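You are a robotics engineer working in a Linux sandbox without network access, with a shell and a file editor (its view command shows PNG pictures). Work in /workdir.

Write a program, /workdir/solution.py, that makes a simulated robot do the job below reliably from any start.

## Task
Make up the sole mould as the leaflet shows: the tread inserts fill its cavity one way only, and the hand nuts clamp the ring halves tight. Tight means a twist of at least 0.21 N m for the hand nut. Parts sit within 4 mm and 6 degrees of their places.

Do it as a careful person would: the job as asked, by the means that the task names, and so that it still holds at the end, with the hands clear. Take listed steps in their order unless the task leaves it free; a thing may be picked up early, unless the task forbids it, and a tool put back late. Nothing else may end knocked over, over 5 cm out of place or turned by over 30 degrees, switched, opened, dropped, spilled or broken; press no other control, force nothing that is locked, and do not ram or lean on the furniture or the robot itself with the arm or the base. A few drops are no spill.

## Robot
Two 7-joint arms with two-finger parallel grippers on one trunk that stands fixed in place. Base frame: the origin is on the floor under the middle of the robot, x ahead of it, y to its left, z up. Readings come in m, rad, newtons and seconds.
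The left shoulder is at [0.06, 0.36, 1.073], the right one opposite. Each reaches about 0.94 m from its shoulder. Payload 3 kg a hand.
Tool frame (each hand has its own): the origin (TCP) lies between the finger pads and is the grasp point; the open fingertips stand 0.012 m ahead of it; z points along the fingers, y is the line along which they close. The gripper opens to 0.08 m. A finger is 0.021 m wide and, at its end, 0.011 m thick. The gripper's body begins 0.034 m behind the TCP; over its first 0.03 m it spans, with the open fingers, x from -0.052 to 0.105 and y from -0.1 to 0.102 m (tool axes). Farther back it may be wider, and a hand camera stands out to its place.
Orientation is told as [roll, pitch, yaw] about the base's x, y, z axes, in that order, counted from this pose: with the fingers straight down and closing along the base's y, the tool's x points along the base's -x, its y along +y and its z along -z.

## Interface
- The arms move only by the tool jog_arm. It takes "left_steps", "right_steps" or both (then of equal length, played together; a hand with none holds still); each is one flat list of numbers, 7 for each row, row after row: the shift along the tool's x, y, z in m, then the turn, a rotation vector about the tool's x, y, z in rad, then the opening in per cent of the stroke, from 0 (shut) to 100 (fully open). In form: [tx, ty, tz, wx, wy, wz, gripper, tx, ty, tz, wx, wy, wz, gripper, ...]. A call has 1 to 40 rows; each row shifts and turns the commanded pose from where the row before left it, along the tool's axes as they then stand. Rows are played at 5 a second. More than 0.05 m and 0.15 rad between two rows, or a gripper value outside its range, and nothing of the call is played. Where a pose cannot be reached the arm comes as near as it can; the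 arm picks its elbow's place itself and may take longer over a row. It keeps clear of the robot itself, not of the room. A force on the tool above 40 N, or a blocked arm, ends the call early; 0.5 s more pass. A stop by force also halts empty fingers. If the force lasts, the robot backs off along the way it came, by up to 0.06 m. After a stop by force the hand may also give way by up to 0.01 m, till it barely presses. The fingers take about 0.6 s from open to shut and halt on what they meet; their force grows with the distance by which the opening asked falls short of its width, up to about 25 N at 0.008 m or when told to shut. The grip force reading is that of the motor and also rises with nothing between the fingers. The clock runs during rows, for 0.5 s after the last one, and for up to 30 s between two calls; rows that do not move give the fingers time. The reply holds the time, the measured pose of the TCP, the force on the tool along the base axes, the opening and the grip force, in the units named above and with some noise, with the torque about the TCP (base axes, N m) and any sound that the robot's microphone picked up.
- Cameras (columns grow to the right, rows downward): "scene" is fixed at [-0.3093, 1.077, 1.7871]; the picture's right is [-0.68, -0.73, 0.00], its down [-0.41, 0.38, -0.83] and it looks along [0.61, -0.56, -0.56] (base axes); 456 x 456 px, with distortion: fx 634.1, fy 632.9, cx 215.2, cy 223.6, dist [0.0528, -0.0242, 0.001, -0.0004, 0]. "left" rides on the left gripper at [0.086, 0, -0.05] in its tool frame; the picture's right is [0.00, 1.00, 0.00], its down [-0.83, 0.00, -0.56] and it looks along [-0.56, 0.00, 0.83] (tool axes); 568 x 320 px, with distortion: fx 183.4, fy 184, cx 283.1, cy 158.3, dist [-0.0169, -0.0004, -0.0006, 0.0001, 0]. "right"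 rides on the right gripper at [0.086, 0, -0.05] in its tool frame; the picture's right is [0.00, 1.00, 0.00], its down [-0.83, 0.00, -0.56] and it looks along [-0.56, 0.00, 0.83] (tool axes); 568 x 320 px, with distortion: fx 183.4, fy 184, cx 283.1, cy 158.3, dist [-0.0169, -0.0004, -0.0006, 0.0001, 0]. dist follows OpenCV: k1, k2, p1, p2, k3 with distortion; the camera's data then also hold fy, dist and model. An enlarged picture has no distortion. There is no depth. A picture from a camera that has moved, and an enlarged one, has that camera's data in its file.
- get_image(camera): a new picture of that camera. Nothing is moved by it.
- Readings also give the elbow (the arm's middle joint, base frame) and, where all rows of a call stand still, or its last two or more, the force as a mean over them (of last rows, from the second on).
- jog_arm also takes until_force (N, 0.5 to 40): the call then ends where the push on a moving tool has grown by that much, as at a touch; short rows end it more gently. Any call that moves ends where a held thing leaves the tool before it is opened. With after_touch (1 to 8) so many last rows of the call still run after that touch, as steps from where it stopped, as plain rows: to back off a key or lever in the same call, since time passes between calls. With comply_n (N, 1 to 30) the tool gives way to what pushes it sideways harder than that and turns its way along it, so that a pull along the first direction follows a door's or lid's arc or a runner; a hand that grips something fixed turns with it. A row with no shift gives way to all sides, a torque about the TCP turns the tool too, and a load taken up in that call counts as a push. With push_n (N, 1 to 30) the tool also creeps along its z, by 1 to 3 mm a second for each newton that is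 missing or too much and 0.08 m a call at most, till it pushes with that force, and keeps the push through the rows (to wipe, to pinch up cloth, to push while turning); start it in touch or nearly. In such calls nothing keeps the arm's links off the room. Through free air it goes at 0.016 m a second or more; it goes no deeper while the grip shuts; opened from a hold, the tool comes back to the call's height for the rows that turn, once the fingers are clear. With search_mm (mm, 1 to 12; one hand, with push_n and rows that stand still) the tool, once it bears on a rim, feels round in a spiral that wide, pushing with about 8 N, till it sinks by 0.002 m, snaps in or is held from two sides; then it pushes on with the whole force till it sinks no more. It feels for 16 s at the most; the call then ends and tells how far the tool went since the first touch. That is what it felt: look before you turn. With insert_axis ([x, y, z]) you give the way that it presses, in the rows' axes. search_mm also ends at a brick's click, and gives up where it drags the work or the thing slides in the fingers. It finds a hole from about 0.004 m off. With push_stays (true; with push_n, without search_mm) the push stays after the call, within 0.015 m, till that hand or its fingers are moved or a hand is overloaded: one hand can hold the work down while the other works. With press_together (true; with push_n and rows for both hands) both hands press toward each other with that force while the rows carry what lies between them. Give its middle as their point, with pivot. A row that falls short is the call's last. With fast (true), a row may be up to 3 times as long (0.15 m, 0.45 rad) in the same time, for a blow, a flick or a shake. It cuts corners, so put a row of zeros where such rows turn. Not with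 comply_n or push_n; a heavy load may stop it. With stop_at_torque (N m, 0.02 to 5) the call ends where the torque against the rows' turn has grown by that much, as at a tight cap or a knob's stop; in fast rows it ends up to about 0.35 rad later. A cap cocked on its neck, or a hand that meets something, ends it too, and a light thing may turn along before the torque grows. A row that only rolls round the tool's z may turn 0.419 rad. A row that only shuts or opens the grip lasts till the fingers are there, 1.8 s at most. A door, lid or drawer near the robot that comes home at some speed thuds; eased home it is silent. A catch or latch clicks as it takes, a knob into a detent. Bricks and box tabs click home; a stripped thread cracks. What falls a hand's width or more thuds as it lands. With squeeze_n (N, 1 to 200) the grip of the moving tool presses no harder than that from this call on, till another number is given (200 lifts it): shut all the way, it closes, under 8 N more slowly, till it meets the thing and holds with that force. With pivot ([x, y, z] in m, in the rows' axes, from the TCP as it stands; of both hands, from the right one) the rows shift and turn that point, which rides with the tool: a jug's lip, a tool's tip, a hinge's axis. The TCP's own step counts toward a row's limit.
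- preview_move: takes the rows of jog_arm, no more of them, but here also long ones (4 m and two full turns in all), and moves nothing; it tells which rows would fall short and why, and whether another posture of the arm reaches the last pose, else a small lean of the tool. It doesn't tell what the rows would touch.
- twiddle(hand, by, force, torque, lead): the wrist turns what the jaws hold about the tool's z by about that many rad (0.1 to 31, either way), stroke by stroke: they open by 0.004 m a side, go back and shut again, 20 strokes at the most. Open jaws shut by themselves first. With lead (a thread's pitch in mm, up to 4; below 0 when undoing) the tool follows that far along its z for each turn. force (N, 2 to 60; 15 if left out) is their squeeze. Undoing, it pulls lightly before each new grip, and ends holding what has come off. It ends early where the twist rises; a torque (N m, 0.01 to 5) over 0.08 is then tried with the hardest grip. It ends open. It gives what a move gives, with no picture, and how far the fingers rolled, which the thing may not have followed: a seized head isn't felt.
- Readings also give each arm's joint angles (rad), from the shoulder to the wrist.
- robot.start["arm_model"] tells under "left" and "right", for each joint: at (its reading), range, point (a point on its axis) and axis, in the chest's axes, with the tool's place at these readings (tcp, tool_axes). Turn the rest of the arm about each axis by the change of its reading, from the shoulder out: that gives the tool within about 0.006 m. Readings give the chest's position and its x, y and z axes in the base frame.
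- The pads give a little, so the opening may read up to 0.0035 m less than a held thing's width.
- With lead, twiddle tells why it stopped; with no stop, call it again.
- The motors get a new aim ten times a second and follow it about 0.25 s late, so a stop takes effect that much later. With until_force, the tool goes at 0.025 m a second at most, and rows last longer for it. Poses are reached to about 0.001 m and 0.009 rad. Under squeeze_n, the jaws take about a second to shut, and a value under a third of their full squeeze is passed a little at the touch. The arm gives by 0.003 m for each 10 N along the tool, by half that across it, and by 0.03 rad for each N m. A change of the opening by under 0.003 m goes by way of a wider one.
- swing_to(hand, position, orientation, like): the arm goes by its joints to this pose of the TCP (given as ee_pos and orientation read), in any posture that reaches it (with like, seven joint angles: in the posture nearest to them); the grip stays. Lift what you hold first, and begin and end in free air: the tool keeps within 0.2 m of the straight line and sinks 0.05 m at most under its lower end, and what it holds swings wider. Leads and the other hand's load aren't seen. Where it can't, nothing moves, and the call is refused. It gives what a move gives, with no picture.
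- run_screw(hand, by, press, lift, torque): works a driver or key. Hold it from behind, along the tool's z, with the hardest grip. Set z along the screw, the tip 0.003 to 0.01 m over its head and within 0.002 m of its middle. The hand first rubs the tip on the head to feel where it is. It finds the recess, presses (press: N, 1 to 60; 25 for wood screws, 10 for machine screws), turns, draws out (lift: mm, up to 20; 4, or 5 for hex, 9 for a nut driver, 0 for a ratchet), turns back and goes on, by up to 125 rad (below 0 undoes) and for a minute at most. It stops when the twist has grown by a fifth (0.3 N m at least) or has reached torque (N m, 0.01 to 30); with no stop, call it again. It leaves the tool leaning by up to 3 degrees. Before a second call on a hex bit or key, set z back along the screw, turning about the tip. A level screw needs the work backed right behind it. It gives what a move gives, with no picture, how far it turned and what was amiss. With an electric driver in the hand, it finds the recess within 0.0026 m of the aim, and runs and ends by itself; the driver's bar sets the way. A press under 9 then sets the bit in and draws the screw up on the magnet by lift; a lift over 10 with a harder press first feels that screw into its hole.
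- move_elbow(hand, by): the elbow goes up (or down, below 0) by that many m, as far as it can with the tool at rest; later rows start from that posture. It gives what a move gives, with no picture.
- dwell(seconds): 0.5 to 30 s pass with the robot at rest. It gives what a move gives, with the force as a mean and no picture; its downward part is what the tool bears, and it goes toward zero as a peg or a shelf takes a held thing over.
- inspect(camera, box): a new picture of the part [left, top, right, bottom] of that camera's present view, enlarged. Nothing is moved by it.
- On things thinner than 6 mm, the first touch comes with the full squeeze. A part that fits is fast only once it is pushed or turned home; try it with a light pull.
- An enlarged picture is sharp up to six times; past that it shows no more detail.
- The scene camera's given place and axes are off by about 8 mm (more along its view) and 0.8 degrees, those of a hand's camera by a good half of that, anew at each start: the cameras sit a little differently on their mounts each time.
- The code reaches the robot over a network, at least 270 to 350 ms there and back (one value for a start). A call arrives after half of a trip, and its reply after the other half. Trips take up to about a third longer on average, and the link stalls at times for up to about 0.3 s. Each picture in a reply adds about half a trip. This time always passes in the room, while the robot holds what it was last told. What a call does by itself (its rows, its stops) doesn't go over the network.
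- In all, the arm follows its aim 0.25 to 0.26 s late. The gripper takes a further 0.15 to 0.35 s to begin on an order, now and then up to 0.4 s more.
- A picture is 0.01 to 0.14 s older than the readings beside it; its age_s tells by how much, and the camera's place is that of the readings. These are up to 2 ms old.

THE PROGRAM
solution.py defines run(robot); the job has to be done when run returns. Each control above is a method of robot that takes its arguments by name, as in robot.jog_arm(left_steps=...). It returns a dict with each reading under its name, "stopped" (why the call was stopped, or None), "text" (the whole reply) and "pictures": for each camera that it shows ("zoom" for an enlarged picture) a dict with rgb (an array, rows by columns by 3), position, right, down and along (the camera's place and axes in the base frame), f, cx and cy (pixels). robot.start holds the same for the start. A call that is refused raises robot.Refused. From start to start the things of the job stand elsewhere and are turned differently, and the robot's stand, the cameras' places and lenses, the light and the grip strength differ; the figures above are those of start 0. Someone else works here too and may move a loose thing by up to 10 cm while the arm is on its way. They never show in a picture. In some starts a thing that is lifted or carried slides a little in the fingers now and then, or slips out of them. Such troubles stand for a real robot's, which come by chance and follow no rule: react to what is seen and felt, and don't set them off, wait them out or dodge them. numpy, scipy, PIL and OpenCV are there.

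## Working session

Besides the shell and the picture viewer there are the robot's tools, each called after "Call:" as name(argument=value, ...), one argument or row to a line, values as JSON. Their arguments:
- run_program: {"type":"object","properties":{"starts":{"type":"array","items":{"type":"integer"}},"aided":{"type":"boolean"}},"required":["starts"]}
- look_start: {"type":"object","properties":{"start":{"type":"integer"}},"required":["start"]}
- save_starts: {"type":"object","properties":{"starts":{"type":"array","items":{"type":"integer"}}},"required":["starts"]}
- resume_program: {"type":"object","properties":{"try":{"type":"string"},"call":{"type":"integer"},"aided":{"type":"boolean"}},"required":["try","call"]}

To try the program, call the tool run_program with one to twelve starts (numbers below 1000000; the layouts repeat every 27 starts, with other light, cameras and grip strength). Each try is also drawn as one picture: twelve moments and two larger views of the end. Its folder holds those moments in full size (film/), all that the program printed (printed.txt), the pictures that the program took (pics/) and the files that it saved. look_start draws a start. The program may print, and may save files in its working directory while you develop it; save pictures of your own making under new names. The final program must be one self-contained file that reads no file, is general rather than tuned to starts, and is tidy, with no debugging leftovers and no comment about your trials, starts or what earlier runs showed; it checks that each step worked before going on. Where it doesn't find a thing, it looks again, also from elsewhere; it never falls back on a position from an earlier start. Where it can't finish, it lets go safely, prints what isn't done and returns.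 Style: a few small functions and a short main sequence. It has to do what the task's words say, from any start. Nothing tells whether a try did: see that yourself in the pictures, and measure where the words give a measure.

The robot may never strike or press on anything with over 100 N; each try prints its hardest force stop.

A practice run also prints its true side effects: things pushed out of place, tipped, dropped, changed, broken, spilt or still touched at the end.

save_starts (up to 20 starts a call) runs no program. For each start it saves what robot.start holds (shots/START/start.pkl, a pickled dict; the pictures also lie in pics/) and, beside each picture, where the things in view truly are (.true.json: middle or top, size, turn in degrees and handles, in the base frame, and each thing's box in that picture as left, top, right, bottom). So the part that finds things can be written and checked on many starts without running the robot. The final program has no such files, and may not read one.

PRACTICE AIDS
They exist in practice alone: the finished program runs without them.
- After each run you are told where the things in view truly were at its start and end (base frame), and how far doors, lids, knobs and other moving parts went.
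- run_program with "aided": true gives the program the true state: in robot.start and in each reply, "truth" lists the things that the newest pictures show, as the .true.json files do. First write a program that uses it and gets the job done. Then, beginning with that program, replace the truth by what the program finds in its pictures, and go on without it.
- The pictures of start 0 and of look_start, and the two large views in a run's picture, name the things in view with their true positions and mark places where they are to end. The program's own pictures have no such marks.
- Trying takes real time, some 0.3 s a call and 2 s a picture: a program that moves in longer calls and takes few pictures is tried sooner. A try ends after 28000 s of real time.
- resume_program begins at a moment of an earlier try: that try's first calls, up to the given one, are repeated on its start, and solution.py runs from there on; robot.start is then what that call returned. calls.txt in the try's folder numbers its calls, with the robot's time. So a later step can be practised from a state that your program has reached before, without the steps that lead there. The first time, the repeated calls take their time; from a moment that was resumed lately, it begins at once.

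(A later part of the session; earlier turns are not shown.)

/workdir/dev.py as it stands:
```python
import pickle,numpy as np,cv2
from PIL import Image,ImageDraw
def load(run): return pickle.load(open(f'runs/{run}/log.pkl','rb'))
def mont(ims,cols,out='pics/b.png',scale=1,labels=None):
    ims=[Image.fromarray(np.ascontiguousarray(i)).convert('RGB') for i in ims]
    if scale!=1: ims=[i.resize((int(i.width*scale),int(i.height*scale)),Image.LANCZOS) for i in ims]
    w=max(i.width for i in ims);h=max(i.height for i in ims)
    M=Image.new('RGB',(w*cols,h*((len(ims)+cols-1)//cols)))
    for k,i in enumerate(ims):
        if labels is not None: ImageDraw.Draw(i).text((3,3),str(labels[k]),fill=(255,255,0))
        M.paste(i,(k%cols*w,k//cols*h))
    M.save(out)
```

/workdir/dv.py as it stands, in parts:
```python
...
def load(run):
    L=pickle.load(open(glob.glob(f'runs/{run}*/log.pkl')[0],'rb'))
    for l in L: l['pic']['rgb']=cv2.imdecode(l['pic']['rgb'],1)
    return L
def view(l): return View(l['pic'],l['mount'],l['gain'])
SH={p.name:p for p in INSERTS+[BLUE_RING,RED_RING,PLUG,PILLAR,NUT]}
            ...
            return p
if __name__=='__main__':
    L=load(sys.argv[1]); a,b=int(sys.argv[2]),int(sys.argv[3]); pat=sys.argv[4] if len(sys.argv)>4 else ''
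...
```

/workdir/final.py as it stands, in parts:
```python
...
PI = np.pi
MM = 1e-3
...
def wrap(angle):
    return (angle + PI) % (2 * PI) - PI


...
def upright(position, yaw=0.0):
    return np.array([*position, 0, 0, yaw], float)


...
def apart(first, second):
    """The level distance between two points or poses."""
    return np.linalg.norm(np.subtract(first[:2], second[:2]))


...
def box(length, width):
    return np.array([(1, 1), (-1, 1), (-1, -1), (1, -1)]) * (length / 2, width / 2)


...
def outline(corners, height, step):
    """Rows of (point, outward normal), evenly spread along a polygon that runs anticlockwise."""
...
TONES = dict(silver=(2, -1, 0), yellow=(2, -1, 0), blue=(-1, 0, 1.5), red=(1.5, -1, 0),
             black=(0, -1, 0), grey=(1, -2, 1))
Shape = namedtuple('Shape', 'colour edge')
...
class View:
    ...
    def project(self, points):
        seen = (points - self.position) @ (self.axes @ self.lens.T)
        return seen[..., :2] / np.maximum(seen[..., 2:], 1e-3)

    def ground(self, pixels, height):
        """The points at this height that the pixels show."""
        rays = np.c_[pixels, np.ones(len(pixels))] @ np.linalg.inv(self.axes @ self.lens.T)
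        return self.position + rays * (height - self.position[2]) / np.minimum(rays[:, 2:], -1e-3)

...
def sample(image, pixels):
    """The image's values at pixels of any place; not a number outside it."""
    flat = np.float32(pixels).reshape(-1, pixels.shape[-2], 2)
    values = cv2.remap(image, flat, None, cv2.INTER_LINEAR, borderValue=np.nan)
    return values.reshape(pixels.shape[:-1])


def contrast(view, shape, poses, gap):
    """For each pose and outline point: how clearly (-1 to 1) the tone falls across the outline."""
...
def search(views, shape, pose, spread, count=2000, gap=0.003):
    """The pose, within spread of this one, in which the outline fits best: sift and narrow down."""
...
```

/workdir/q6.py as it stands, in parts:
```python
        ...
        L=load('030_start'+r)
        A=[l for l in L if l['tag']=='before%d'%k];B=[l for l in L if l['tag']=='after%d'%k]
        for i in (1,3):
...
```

View /workdir/pics/b.png

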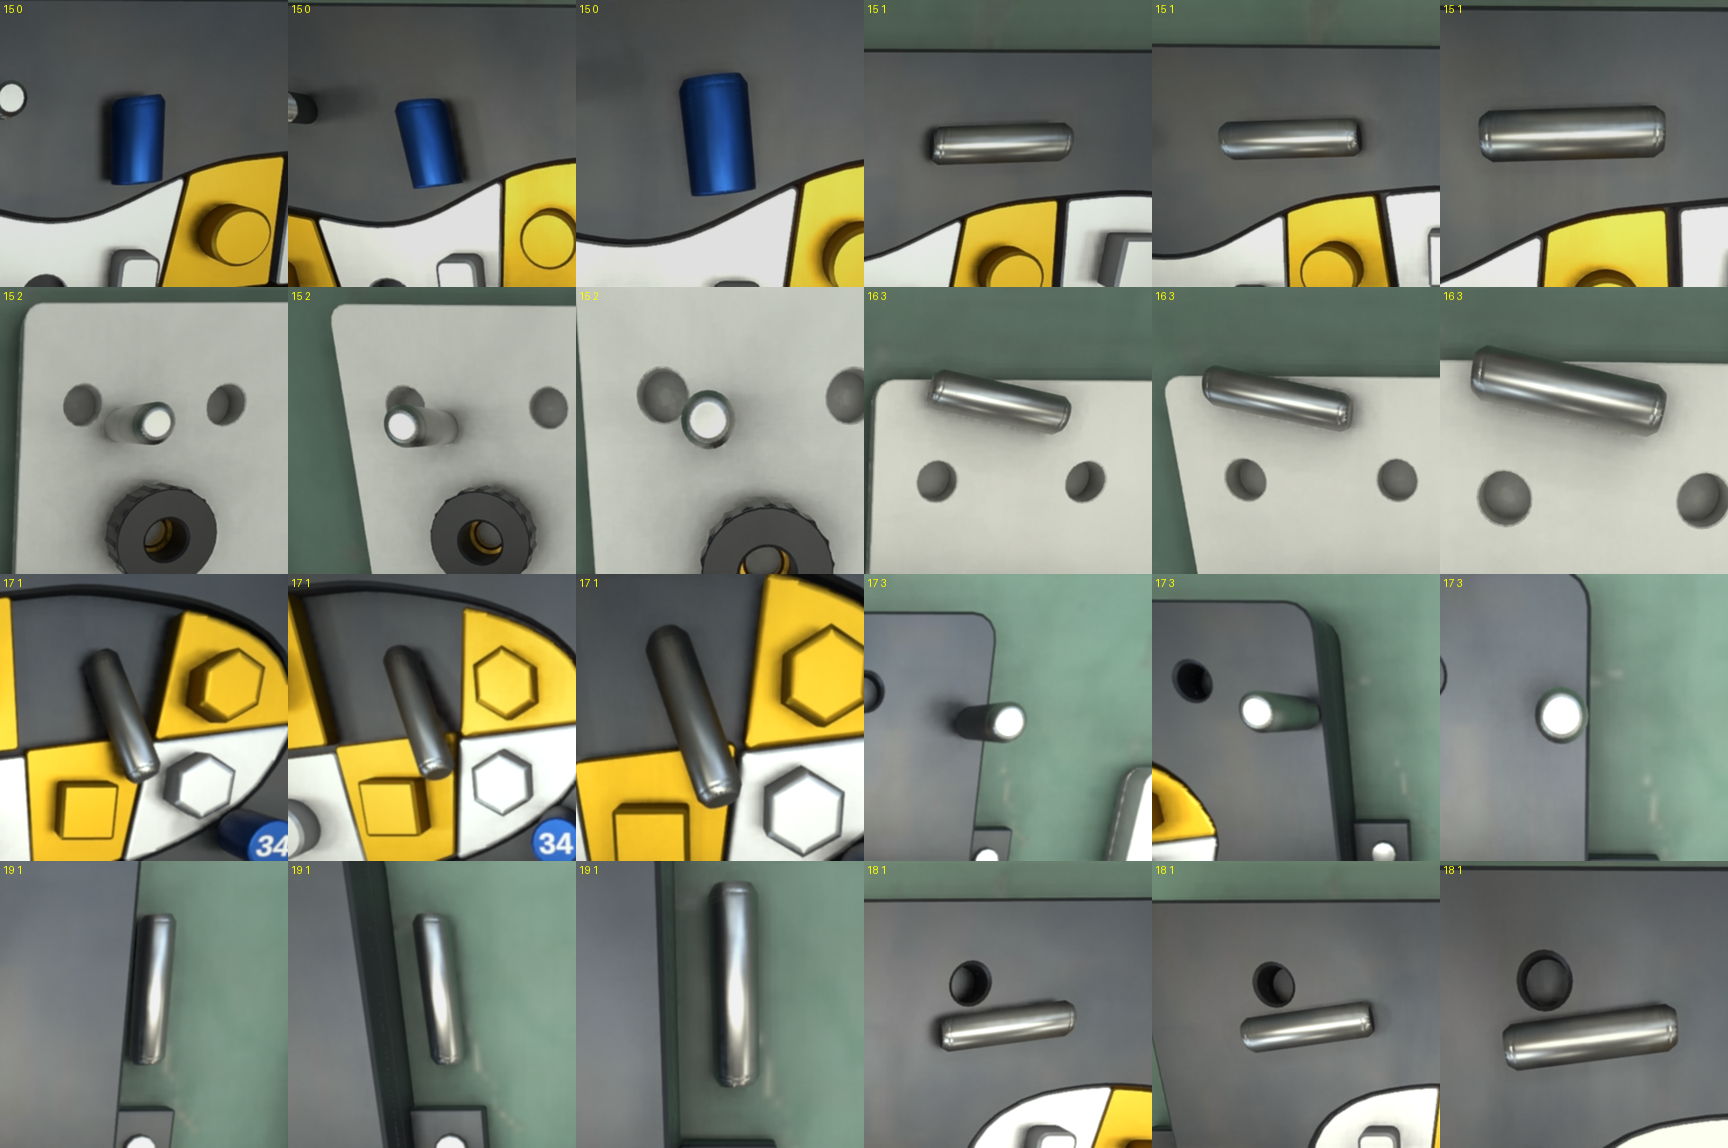

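```bash
cd /workdir && cat > q8.py <<'EOF'
from dv import *
import re
TONES['slate']=TONES['black']; TONES['black']=(-0.5,-0.2,-0.5)
def rod(colour,*rims): return Shape(colour,np.vstack([outline(r,0,1.5) for r in rims]))
LY={'guide pillar':rod('silver',box(35,4.5),box(37.5,10)[::-1]),'size plug':rod('blue',box(21.6,13.6))}
def fitq(views,shape,pose,spread,count):
    p=search(views,shape,pose,spread,count)
    return p,np.mean([contrast(v,shape,p[None],0.001).mean() for v in views])
rng=np.random.default_rng(1)
for r in ['15','16','17','18','19','7']:
    L=load('030_start'+r)
    for line in open(f'runs/030_start{r}/trace.txt'):
        m=re.search(r'DROP (\d) (.*?) step .* \[\((\[.*?\]), (.*?), (\d+)\)',line)
        if not m: continue
        k,name,c,yaw,tl=int(m[1]),m[2],np.array(eval(m[3])),float(m[4]),int(m[5])
        V=[view(l) for l in L if l['tag']=='close%d'%k][:int(sys.argv[1])]
        part=SH[name]; g=np.r_[c[:2]+rng.uniform(-.008,.008,2),0.767]; t=time.time()
        Lh=part.edge[0,2]
        pu,qu=max((fitq(V,part,upright(g*(1,1,0)+(0,0,0.757)),(0.015,0.015,0.02,0,0,0),8000) for _ in range(2)),key=lambda x:x[1])
        pl,ql=max((fitq(V,LY[name],upright(g),(0.015,0.015,0.025,0,0.4,PI/2),12000) for _ in range(2)),key=lambda x:x[1])
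        print(r,k,name[:6],'tilt',tl,'| up %.2f'%qu,(pu[:3]+(0,0,Lh/2)-c)*1e3,'| lying %.2f'%ql,(pl[:3]-c)*1e3,'pitch %.0f'%np.degrees(pl[4]),'yaw err %.0f'%np.degrees(wrap(2*(pl[5]-np.radians(yaw)))/2),'%.1fs'%(time.time()-t),flush=True)
EOF
(python3 q8.py 2 > o2.txt &  python3 q8.py 3 > o3.txt; wait); cat o2.txt; echo; cat o3.txt
```

```text
15 0 size p tilt 90 | up 0.81 [ -5.49  -1.02 -13.76] | lying 0.84 [-0.65 -0.47 -2.72] pitch 1 yaw err -90 3.9s
15 1 guide  tilt 90 | up 0.74 [ -0.93  -5.11 -17.13] | lying 0.74 [-0.1  -4.07  5.64] pitch -27 yaw err -88 6.7s
15 2 guide  tilt 0 | up 1.00 [-0.87 -0.63 -3.83] | lying 0.56 [-0.65 -5.15  0.26] pitch 63 yaw err 2 5.2s
15 3 guide  tilt 0 | up 1.00 [ 0.08 -0.01 -2.75] | lying 0.46 [ 0.04  1.44 -1.89] pitch 41 yaw err -3 4.9s
15 4 guide  tilt 0 | up 1.00 [-0.05  0.34 -1.13] | lying 0.43 [ 0.34  6.02 -3.43] pitch 51 yaw err -2 5.8s
16 0 size p tilt 90 | up 0.80 [  5.14   0.58 -10.51] | lying 0.81 [-0.5   0.41 -0.37] pitch 4 yaw err 88 2.2s
16 1 guide  tilt 90 | up 0.78 [  1.19  -2.17 -14.65] | lying 0.59 [ 0.39 -0.62  0.04] pitch 1 yaw err 90 3.7s
16 2 guide  tilt 90 | up 0.74 [-0.54  8.85  3.41] | lying 0.61 [  0.07  -1.22 -10.07] pitch -7 yaw err -90 3.6s
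16 3 guide  tilt 90 | up 0.66 [ 2.52 17.23 -0.47] | lying 0.74 [ 1.45 -1.87 -9.23] pitch -3 yaw err 89 3.3s
16 4 guide  tilt 90 | up 0.68 [ 4.72 -3.1   4.37] | lying 0.75 [ 0.77 -1.57 -2.22] pitch -4 yaw err 88 3.2s
17 0 size p tilt 0 | up 1.00 [ 0.11  0.73 -2.92] | lying 0.63 [0.26 0.34 6.67] pitch 57 yaw err 86 2.2s
17 1 guide  tilt 116 | up 0.88 [-11.77  -3.57 -13.24] | lying 0.53 [ 0.75  0.95 -0.88] pitch 21 yaw err -10 4.0s
17 2 guide  tilt 0 | up 0.89 [ 0.38 -0.83 -4.36] | lying 0.39 [ 0.98  4.58 -4.37] pitch 53 yaw err -8 3.8s
17 3 guide  tilt 0 | up 1.00 [ 0.07 -0.46 -2.74] | lying 0.38 [ 0.13 -0.55 -0.09] pitch -52 yaw err -2 3.3s
17 4 guide  tilt 0 | up 1.00 [-0.14 -0.53 -3.86] | lying 0.29 [-14.32  -1.45 -14.33] pitch -1 yaw err -87 3.4s
18 0 size p tilt 90 | up 0.83 [ -2.37  -5.38 -10.3 ] | lying 0.83 [ 0.31 -0.16 -1.01] pitch 5 yaw err 87 2.3s
18 1 guide  tilt 90 | up 0.81 [ -0.05  -9.07 -24.09] | lying 0.72 [-0.74 -0.73 -7.29] pitch 18 yaw err -88 3.4s
18 2 guide  tilt 90 | up 0.79 [ -0.87  -1.88 -20.9 ] | lying 0.70 [-0.24  0.75 -7.17] pitch 0 yaw err 88 3.3s
18 3 guide  tilt 0 | up 1.00 [ 0.74  0.35 -2.42] | lying 0.46 [0.19 4.76 7.05] pitch 63 yaw err 9 4.1s
18 4 guide  tilt 0 | up 1.00 [ 0.6   1.45 -2.5 ] | lying 0.32 [  1.24   6.81 -10.05] pitch 38 yaw err -8 3.6s
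19 0 size p tilt 90 | up 0.82 [-1.14  4.73 -3.84] | lying 0.85 [-1.41  1.02  0.4 ] pitch -0 yaw err -90 2.3s
19 1 guide  tilt 90 | up 0.57 [-5.32 10.48 20.3 ] | lying 0.58 [-0.24 -0.63  0.7 ] pitch -0 yaw err 89 3.6s
19 2 guide  tilt 0 | up 1.00 [-0.2   0.86 -0.04] | lying 0.43 [ 22.68  -1.2  -35.71] pitch -28 yaw err -2 3.4s
19 3 guide  tilt 0 | up 1.00 [-0.06 -0.04 -1.81] | lying 0.38 [ 0.59  4.29 -9.74] pitch 42 yaw err -3 4.1s
19 4 guide  tilt 90 | up 0.73 [  1.61   4.2  -17.1 ] | lying 0.62 [-0.07  1.01 -3.52] pitch -6 yaw err -90 4.1s
7 1 guide  tilt 90 | up 0.84 [ 8.81 11.42 42.32] | lying 0.40 [ 0.81 -9.13 31.59] pitch 35 yaw err -79 4.0s
7 2 guide  tilt 90 | up 0.85 [ -0.97   0.11 -19.62] | lying 0.73 [ 0.71 -0.39 -2.45] pitch 1 yaw err 89 4.7s
7 3 guide  tilt 90 | up 0.70 [1.31 1.34 3.63] | lying 0.57 [ 1.49 -3.08  5.63] pitch -34 yaw err 89 3.4s
7 4 guide  tilt 90 | up 0.67 [ 6.6  22.62 33.41] | lying 0.47 [-0.45  6.14 15.11] pitch 8 yaw err 90 3.3s

15 0 size p tilt 90 | up 0.76 [ -5.7   -0.2  -12.57] | lying 0.72 [-1.29 -0.47 -2.76] pitch 1 yaw err -88 4.6s
15 1 guide  tilt 90 | up 0.71 [ -0.83  -4.76 -16.26] | lying 0.74 [-0.33 -5.39  4.72] pitch -36 yaw err 90 8.4s
15 2 guide  tilt 0 | up 1.00 [-0.24 -0.65 -3.73] | lying 0.42 [-0.65  2.57 -2.17] pitch 67 yaw err 1 9.4s
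15 3 guide  tilt 0 | up 1.00 [-0.05  0.08 -2.72] | lying 0.34 [  0.14   4.5  -12.17] pitch -36 yaw err -2 6.1s
15 4 guide  tilt 0 | up 1.00 [-0.05  0.35 -0.99] | lying 0.41 [ 1.2  -5.61 -3.79] pitch 57 yaw err 11 7.4s
16 0 size p tilt 90 | up 0.80 [ 5.12  0.66 -9.97] | lying 0.81 [ 0.18  0.83 -4.2 ] pitch -9 yaw err 79 3.2s
16 1 guide  tilt 90 | up 0.78 [  2.25  -3.72 -14.77] | lying 0.62 [ 0.41 -0.43  1.68] pitch -5 yaw err 90 5.5s
16 2 guide  tilt 90 | up 0.75 [ -1.07  -6.01 -23.61] | lying 0.58 [ 0.56 -0.78 -4.63] pitch -11 yaw err -89 5.4s
16 3 guide  tilt 90 | up 0.58 [ 2.26 17.51 -0.02] | lying 0.75 [ 1.45 -2.02 -8.27] pitch 0 yaw err 90 5.4s
16 4 guide  tilt 90 | up 0.65 [  7.47 -12.8  -11.82] | lying 0.74 [ 0.59 -1.47 -2.63] pitch -2 yaw err 89 5.1s
17 0 size p tilt 0 | up 1.00 [-0.47  0.22 -2.19] | lying 0.61 [-0.78  0.84  8.12] pitch -55 yaw err -84 3.7s
17 1 guide  tilt 116 | up 0.70 [-11.84  -4.59 -13.14] | lying 0.53 [0.74 0.35 0.99] pitch 24 yaw err -9 5.1s
17 2 guide  tilt 0 | up 0.75 [ 0.81 -0.15 -3.9 ] | lying 0.34 [1.65 1.45 8.27] pitch 62 yaw err -6 6.0s
17 3 guide  tilt 0 | up 1.00 [-0.02 -0.39 -2.66] | lying 0.27 [ 0.51  4.63 -4.96] pitch 43 yaw err -3 5.7s
17 4 guide  tilt 0 | up 1.00 [-0.12 -0.53 -3.78] | lying 0.25 [-13.06  -3.36  -4.69] pitch 1 yaw err -89 5.2s
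18 0 size p tilt 90 | up 0.80 [ -1.95  -4.94 -10.8 ] | lying 0.84 [ 0.41 -0.54 -2.02] pitch 5 yaw err 87 3.6s
18 1 guide  tilt 90 | up 0.82 [  1.41 -14.42 -17.13] | lying 0.72 [-0.8   0.49 -3.  ] pitch 1 yaw err -88 6.8s
18 2 guide  tilt 90 | up 0.75 [  0.7    5.7  -20.19] | lying 0.68 [-0.31  0.1   0.42] pitch -11 yaw err 88 5.9s
18 3 guide  tilt 0 | up 1.00 [ 0.84  0.94 -2.88] | lying 0.32 [ 0.57  2.88 15.74] pitch -51 yaw err -5 6.5s
18 4 guide  tilt 0 | up 1.00 [ 0.41  1.29 -2.94] | lying 0.33 [1.09 5.58 7.23] pitch 53 yaw err -13 5.1s
19 0 size p tilt 90 | up 0.80 [-0.78  5.22 -5.26] | lying 0.80 [-0.99  1.03  0.12] pitch 1 yaw err 90 3.4s
19 1 guide  tilt 90 | up 0.41 [-1.67 -0.38 11.41] | lying 0.63 [-0.57 -0.65  1.57] pitch -6 yaw err 90 4.9s
19 2 guide  tilt 0 | up 1.00 [-0.37  0.87  0.08] | lying 0.43 [ 22.94   3.28 -39.64] pitch 2 yaw err 2 4.8s
19 3 guide  tilt 0 | up 0.99 [-0.25  0.43 -2.13] | lying 0.40 [ 0.75  6.64 -2.32] pitch 59 yaw err -6 4.4s
19 4 guide  tilt 90 | up 0.74 [  1.62   4.6  -17.92] | lying 0.64 [ 0.09  1.35 -3.68] pitch -6 yaw err 89 4.8s
7 1 guide  tilt 90 | up 0.63 [ 8.82 11.54 42.71] | lying 0.42 [-0.24  0.1   0.25] pitch 5 yaw err -86 5.1s
7 2 guide  tilt 90 | up 0.86 [  0.38  -0.38 -19.31] | lying 0.78 [ 0.81 -0.28 -2.49] pitch 2 yaw err -90 5.1s
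7 3 guide  tilt 90 | up 0.61 [0.62 0.94 4.92] | lying 0.54 [ 0.69  5.42 12.22] pitch 39 yaw err -89 4.8s
7 4 guide  tilt 90 | up 0.48 [ 3.41 14.05 10.79] | lying 0.48 [-0.52  1.1  -1.59] pitch 6 yaw err 89 4.8s
```

```bash
cd /workdir && cat > q9.py <<'EOF'
from dv import *
import re
TONES['slate']=TONES['black']; TONES['black']=(-0.5,-0.2,-0.5)
def changes(before, after):
    x, y = np.mgrid[0.57:0.88:MM, -0.52:0.24:MM]
    grid = np.stack([x, y, np.full_like(x, 0.765)], -1)
    ceiling = min(view.rgb.max() for view in (before, after)) * 0.95
    old, new = (np.dstack([sample(np.log(np.minimum(view.rgb[..., i], ceiling) + 30), view.project(grid))
                           for i in range(3)]) for view in (before, after))
    old += np.nanmedian(new - old)
    slack = np.ones((K, K))
    change = np.nan_to_num(np.maximum(new - cv2.dilate(old, slack), cv2.erode(old, slack) - new)).max(2)
    change[~np.isfinite(old + new).all(2)] = 0
    mask = cv2.morphologyEx(np.uint8(change > TH), cv2.MORPH_CLOSE, np.ones((7, 7)))
    count, labels = cv2.connectedComponents(mask)
    patches = sorted((grid[labels == i] for i in range(1, count)), key=len, reverse=True)
    return [p for p in patches if len(p) > 15], change
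K=int(sys.argv[1]); TH=float(sys.argv[2])
ims=[]
for r in ['15','16','17','18','19','7']:
    L=load('030_start'+r)
    for line in open(f'runs/030_start{r}/trace.txt'):
        m=re.search(r'DROP (\d) (.*?) step .* \[\((\[.*?\]), (.*?), (\d+)\)',line)
        if not m: continue
        k,name,c,yaw,tl=int(m[1]),m[2],np.array(eval(m[3])),float(m[4]),int(m[5])
        A=[view(l) for l in L if l['tag']=='before%d'%k][1::2];B=[view(l) for l in L if l['tag']=='after%d'%k][1::2]
        P=sorted([p for a,b in zip(A,B) for p in changes(a,b)[0]],key=len,reverse=True)
        print(r,k,name[:6],tl,' '.join('%d:%.0f'%(len(p),apart(p.mean(0),c)*1e3) for p in P[:8]))
EOF
python3 q9.py 3 0.15 > o2.txt & python3 q9.py 5 0.12 > o3.txt; wait; paste -d'|' <(cut -c1-75 o2.txt | awk '{printf "%-76s\n",$0}') <(cut -c14-80 o3.txt)
```

```text
15 0 size p 90 417:333 374:0 108:198 35:192 31:167 16:105                   |0 385:0 377:332 121:199 37:191 33:167
15 1 guide  90 719:10 488:86 71:248 22:238                                  |0 681:9 464:86 51:250
15 2 guide  0 222:216 180:253 179:319 161:1 134:178 115:352 103:171 71:307  | 171:1 18:62 16:34
15 3 guide  0 434:204 430:194 272:202 194:445 189:229 184:260 160:235 159:1 | 273:202 202:446 146:2 67:318 30:355 27:53
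15 4 guide  0 1257:279 1055:195 773:99 690:124 440:46 431:99 329:6 254:210  | 556:125 184:2 179:211 80:77 21:442 17:260
16 0 size p 90 437:1 409:307 80:197 38:463 33:120 29:210 21:59 17:27        |0 9411:12 337:305 47:459 44:387 34:120 31:210 30:201
16 1 guide  90 2771:412 2082:169 1290:252 738:5 437:164 384:468 356:168 330 |0 493:1 454:472 451:182 382:271 302:476 183:248 162:159 122:147
16 2 guide  90 1065:238 583:1 482:4 336:317 49:199 39:239 39:287 37:258     |0 575:1 496:4 242:319 38:129 20:172
16 3 guide  90 4992:40 3011:169 1195:108 952:198 943:181 553:88 200:209 152 |0 4626:38 928:182 399:188 312:158 232:219 202:169 198:118 176:129
16 4 guide  90 5217:355 624:5 589:348 519:276 264:347 179:230 177:486 124:2 |0 600:5 398:276 179:287 118:252 52:229 47:251 46:208 45:404
17 0 size p 0 580:5 481:4 434:202                                           | 587:4 439:6 364:199
17 1 guide  116 626:1 617:2 32:177 26:151                                   |16 656:1 624:2 26:151 20:177
17 2 guide  0 197:0 84:166 27:26                                            | 230:0 19:26
17 3 guide  0 576:8 570:100 250:8 195:48 126:131 126:256 116:180 80:64      | 627:7 247:8 81:180 26:232
17 4 guide  0 508:13 226:3 91:166 28:90 21:49                               | 538:14 280:4 66:85 61:165
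18 0 size p 90 462:2 454:274 344:169 327:2 67:329 38:318 35:130 18:180      |0 440:2 375:271 310:3 304:167 61:138 49:132 45:130 37:448
18 1 guide  90 2125:163 1093:185 1085:126 635:182 478:4 468:163 299:164 148 |0 743:200 431:2 147:161 142:94 85:275 79:161 72:345 61:216
18 2 guide  90 1251:26 555:3 448:94 439:217 309:122 274:113 264:173 243:78  |0 563:2 444:3 150:129 123:98 82:124 74:50 69:117 63:166
18 3 guide  0 342:212 250:387 250:254 250:183 201:247 191:1 155:339 151:178 | 195:1 64:233 49:243 37:104 28:39
18 4 guide  0 543:148 534:105 527:168 423:129 363:353 306:51 236:257 203:72 | 188:2 161:129 122:146 122:182 72:229 63:211 53:30 34:121
19 0 size p 90 531:5 480:128 327:12 308:124 194:108 155:246 48:144 36:270   |0 559:5 413:126 295:11 28:289 22:252
19 1 guide  90 512:6 42:125 23:81                                           |0 550:5 24:254 22:125 19:114 17:16 16:445 16:214
19 2 guide  0 10884:380 2511:156 395:6 86:178 80:119 43:153 31:247 26:176   | 12331:377 3428:150 395:6 39:247 29:260
19 3 guide  0 168:1 150:286 116:197 32:70 20:162                            | 118:2 84:197 38:177 24:70
19 4 guide  90 592:2 506:4 103:238 90:204 70:244 42:217 17:309 17:196       |0 627:2 551:4 53:243 18:256
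7 1 guide  90 785:18 545:4 256:306 216:166 181:208 148:260 139:275 78:338   | 849:18 579:4 50:161 33:245 26:167 19:282 18:39
7 2 guide  90 916:91 829:6 588:2 481:146 270:39 162:291 146:312 140:39      | 672:6 579:1 35:149 27:195 24:368 20:213 18:98 17:114
7 3 guide  90 754:120 593:18 532:4 493:157 347:191 315:290 240:107 199:84   | 586:4 577:17 30:238 24:140
7 4 guide  90 9589:138 1425:173 484:9 121:200 57:49 50:189 27:120 20:163    | 11159:140 2021:179 534:9 35:218 31:120 30:188 30:250 24:53
```

```bash
cd /workdir && sed -n '1,/^K=int/p' q9.py | sed '$d' > q9f.py && cat > q10.py <<'EOF'
from q9f import *
import q9f; q9f.K=5; q9f.TH=0.12
ims=[]
for r,k in [('16',3),('19',2),('7',4),('15',4),('16',1)]:
    L=load('030_start'+r)
    A=[view(l) for l in L if l['tag']=='before%d'%k][1::2];B=[view(l) for l in L if l['tag']=='after%d'%k][1::2]
    for a,b in zip(A,B): ims.append(np.uint8((changes(a,b)[1]*600).clip(0,255))[::-1,::-1])
mont(ims,2,scale=0.8)
EOF
python3 q10.py
```

```text
/workdir/q10.py:7: RuntimeWarning: overflow encountered in multiply
  for a,b in zip(A,B): ims.append(np.uint8((changes(a,b)[1]*600).clip(0,255))[::-1,::-1])
```

View /workdir/pics/b.png

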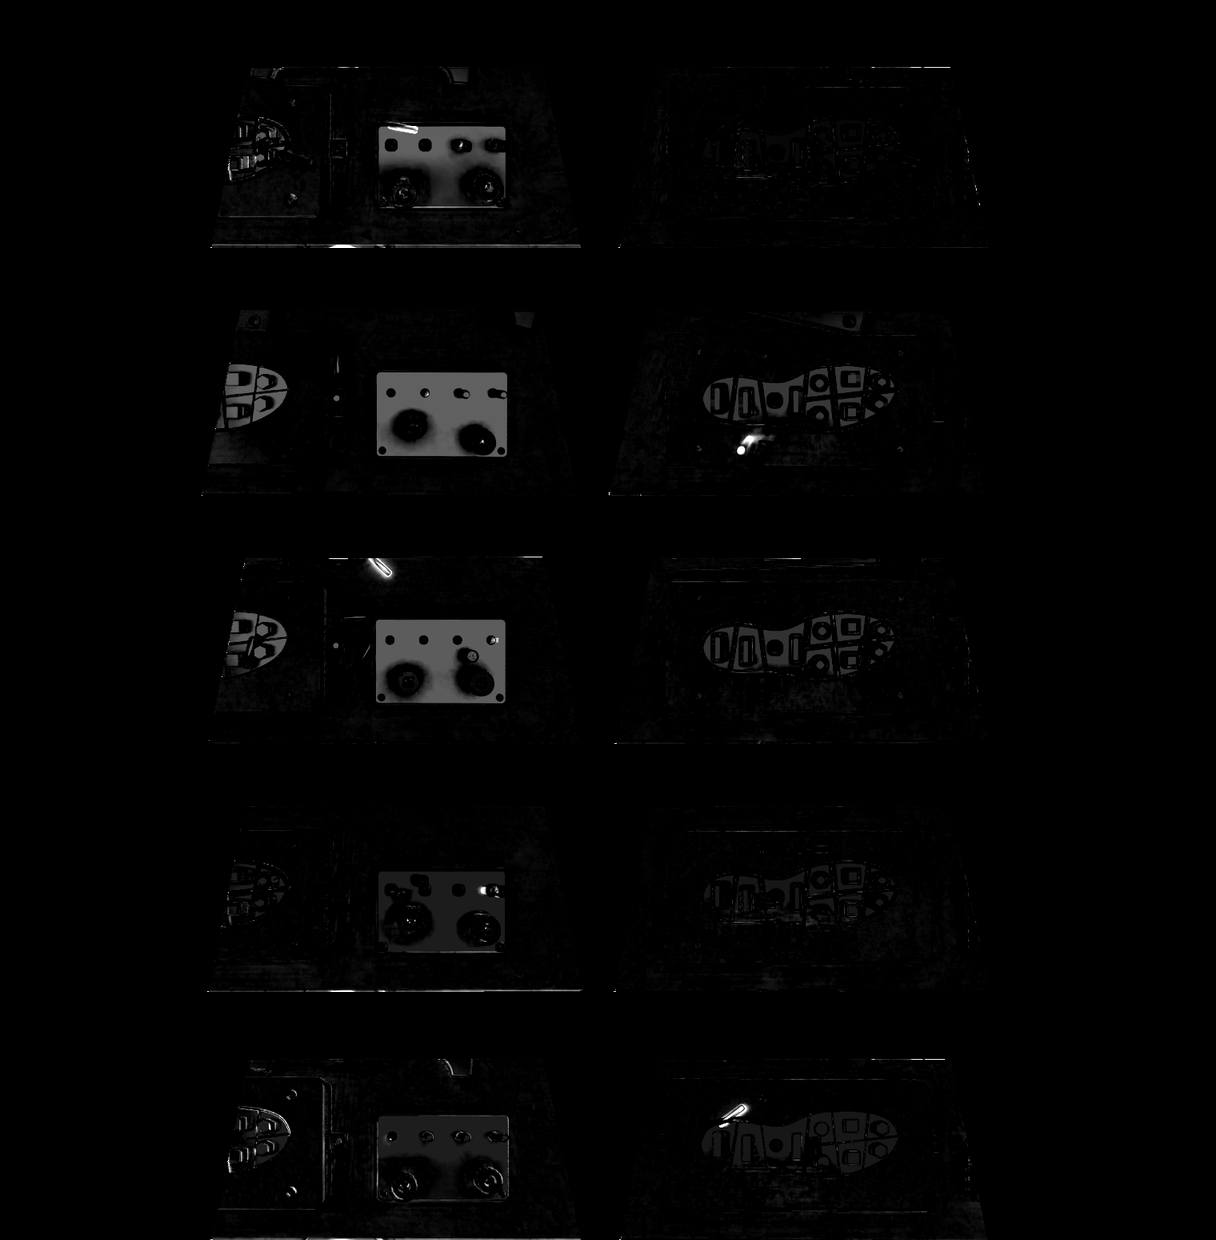

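```bash
cd /workdir && cat > q9f.py <<'EOF'
from dv import *
import re
TONES['slate']=TONES['black']; TONES['black']=(-0.5,-0.2,-0.5)
K,TH=3,0.15
def changes(before, after):
    old, new = before.rgb, after.rgb
    size = new.shape[1::-1]
    old = cv2.warpPerspective(old, after.lens @ after.axes.T @ before.axes @ np.linalg.inv(before.lens), size, borderMode=cv2.BORDER_REPLICATE)
    (dx, dy), _ = cv2.phaseCorrelate(old[..., 1].copy(), new[..., 1].copy(), cv2.createHanningWindow(size, cv2.CV_32F))
    old = cv2.warpAffine(old, np.float32([[1, 0, dx], [0, 1, dy]]), size, borderMode=cv2.BORDER_REPLICATE)
    old *= np.median((new + 1) / (old + 1))
    ceiling = 0.9 * min(old.max(), new.max())
    old, new = (np.log(np.minimum(rgb, ceiling) + 30) for rgb in (old, new))
    slack = np.ones((K, K))
    change = np.maximum(new - cv2.dilate(old, slack), cv2.erode(old, slack) - new).max(2)
    change = np.pad(change[6:-6, 6:-6], 6)
    mask = cv2.morphologyEx(np.uint8(change > TH), cv2.MORPH_CLOSE, np.ones((7, 7)))
    count, labels = cv2.connectedComponents(mask)
    patches = [after.ground(np.argwhere(labels == i)[:, ::-1], 0.765) for i in range(1, count)]
    return [p for p in patches if len(p) > 15], change
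def cases():
  for r in ['15','16','17','18','19','7']:
    L=load('030_start'+r)
    for line in open(f'runs/030_start{r}/trace.txt'):
        m=re.search(r'DROP (\d) (.*?) step .* \[\((\[.*?\]), (.*?), (\d+)\)',line)
        if not m: continue
        yield r,L,int(m[1]),m[2],np.array(eval(m[3])),float(m[4]),int(m[5])
if __name__=='__main__':
    K=int(sys.argv[1]); TH=float(sys.argv[2])
    for r,L,k,name,c,yaw,tl in cases():
        A=[view(l) for l in L if l['tag']=='before%d'%k][1::2];B=[view(l) for l in L if l['tag']=='after%d'%k][1::2]
        P=sorted([p for a,b in zip(A,B) for p in changes(a,b)[0]],key=len,reverse=True)
        print(r,k,name[:6],tl,' '.join('%d:%.0f'%(len(p),apart(p.mean(0),c)*1e3) for p in P[:8]))
EOF
python3 q9f.py 3 0.15 > o2.txt & python3 q9f.py 3 0.2 > o3.txt; wait; paste -d'|' <(cut -c1-75 o2.txt | awk '{printf "%-76s\n",$0}') <(cut -c14-80 o3.txt)
```

```text
15 0 size p 90 775:0 671:333 189:102 106:94 75:184 58:110 45:252 41:383     |0 748:0 521:334 65:80 44:95 41:183 36:252 29:383 17:160
15 1 guide  90 1620:11 1086:90 81:70 79:100 59:238 56:62 27:83 27:55        |0 1506:11 857:86 51:238 32:123 31:72 20:270 18:33 18:49
15 2 guide  0 210:1 53:34 35:114 28:37 19:193 19:190 16:195                 | 181:1 41:34 25:114 16:37
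15 3 guide  0 442:205 295:129 229:1 177:104 159:244 154:195 112:53 105:188  | 347:206 187:1 134:133 111:245 102:102 89:53 81:205 59:163
15 4 guide  0 529:7 78:436 41:297 34:273 29:103 28:281 26:304 19:250        | 506:7 44:434 31:299 16:102 16:361
16 0 size p 90 988:2 750:306 165:69 123:179 115:88 97:79 83:72 53:104       |0 875:2 598:307 85:179 48:71 31:77 29:46 27:210 23:85
16 1 guide  90 1131:0 102:73 102:45 68:334 51:460 51:167 33:168 32:203      |0 1050:1 72:74 61:39 58:334 46:460 20:359
16 2 guide  90 1080:1 883:4 513:54 392:248 316:262 252:215 174:109 76:192   |0 1007:2 808:4 342:55 328:247 236:215 220:263 56:264 50:35
16 3 guide  90 821:2 118:76 55:177 42:166 33:220 27:129 26:182 24:343       |0 755:2 71:78 24:129 16:167
16 4 guide  90 1041:4 208:19 51:298 38:306 35:448 32:369 29:370 27:460      |0 932:4 165:19
17 0 size p 0 1004:5 768:4 737:202 76:251 73:36                             | 884:6 721:5 567:203 50:250
17 1 guide  116 1227:1 1170:2 71:177 35:43                                  |16 1048:1 1028:2 57:177
17 2 guide  0 256:0 69:26 33:191 33:225 30:209 22:168                       | 197:1 56:26
17 3 guide  0 1195:8 569:7 78:185 50:225 49:237 18:83                       | 1016:11 529:7 55:185 42:225
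17 4 guide  0 776:14 372:4 192:163 19:52 16:151                             | 631:13 275:4 134:165
18 0 size p 90 776:2 717:273 509:2 57:190 41:183 35:233 33:155 31:127       |0 691:2 539:274 433:2
18 1 guide  90 908:3 62:367 30:195 24:200                                   |0 800:4 50:367 19:195
18 2 guide  90 932:3 807:2 91:88 65:166 61:90 40:94 35:50 30:302            |0 837:4 694:2 33:166 18:87 16:94
18 3 guide  0 278:2 149:38 61:85 54:361 23:199 16:88 16:368                 | 240:1 104:39 47:85
18 4 guide  0 191:2 124:30 20:255 18:200 16:185 16:337                      | 168:2 107:30
19 0 size p 90 922:5 745:128 468:11                                         |0 756:6 588:130 414:11
19 1 guide  90 1018:6 85:125 58:81 21:138 18:95 18:245 16:208 16:150        |0 837:6 52:81 18:128 16:123
19 2 guide  0 616:6 81:158 54:234 47:123 44:81 42:360 40:118 33:110         | 523:7 39:234 35:360 31:80 25:123 23:162 19:425 19:246
19 3 guide  0 266:0 42:70 22:62                                             | 105:5 55:8 38:70
19 4 guide  90 991:2 847:4 142:244 29:219 25:80 25:197 20:221 17:76         |0 902:3 745:4 122:244 16:221
7 1 guide  90 1271:20 985:5 137:141 61:39 58:169 52:152 51:191 42:152       | 1015:20 834:5 86:141 55:39 35:151 27:185 24:298 22:170
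7 2 guide  90 1447:6 1171:1 61:29 50:42 43:214 24:283 23:62 17:36           | 1324:6 1035:1 40:30 36:214 18:284
7 3 guide  90 1143:4 1031:16 114:139 85:100 83:108 58:117 56:181 48:145     | 889:4 839:16 59:140 50:181 42:108 41:100
7 4 guide  90 1070:9 162:174 39:212 33:162 32:176 28:148 27:318 25:326      | 897:9 138:175 21:325
```

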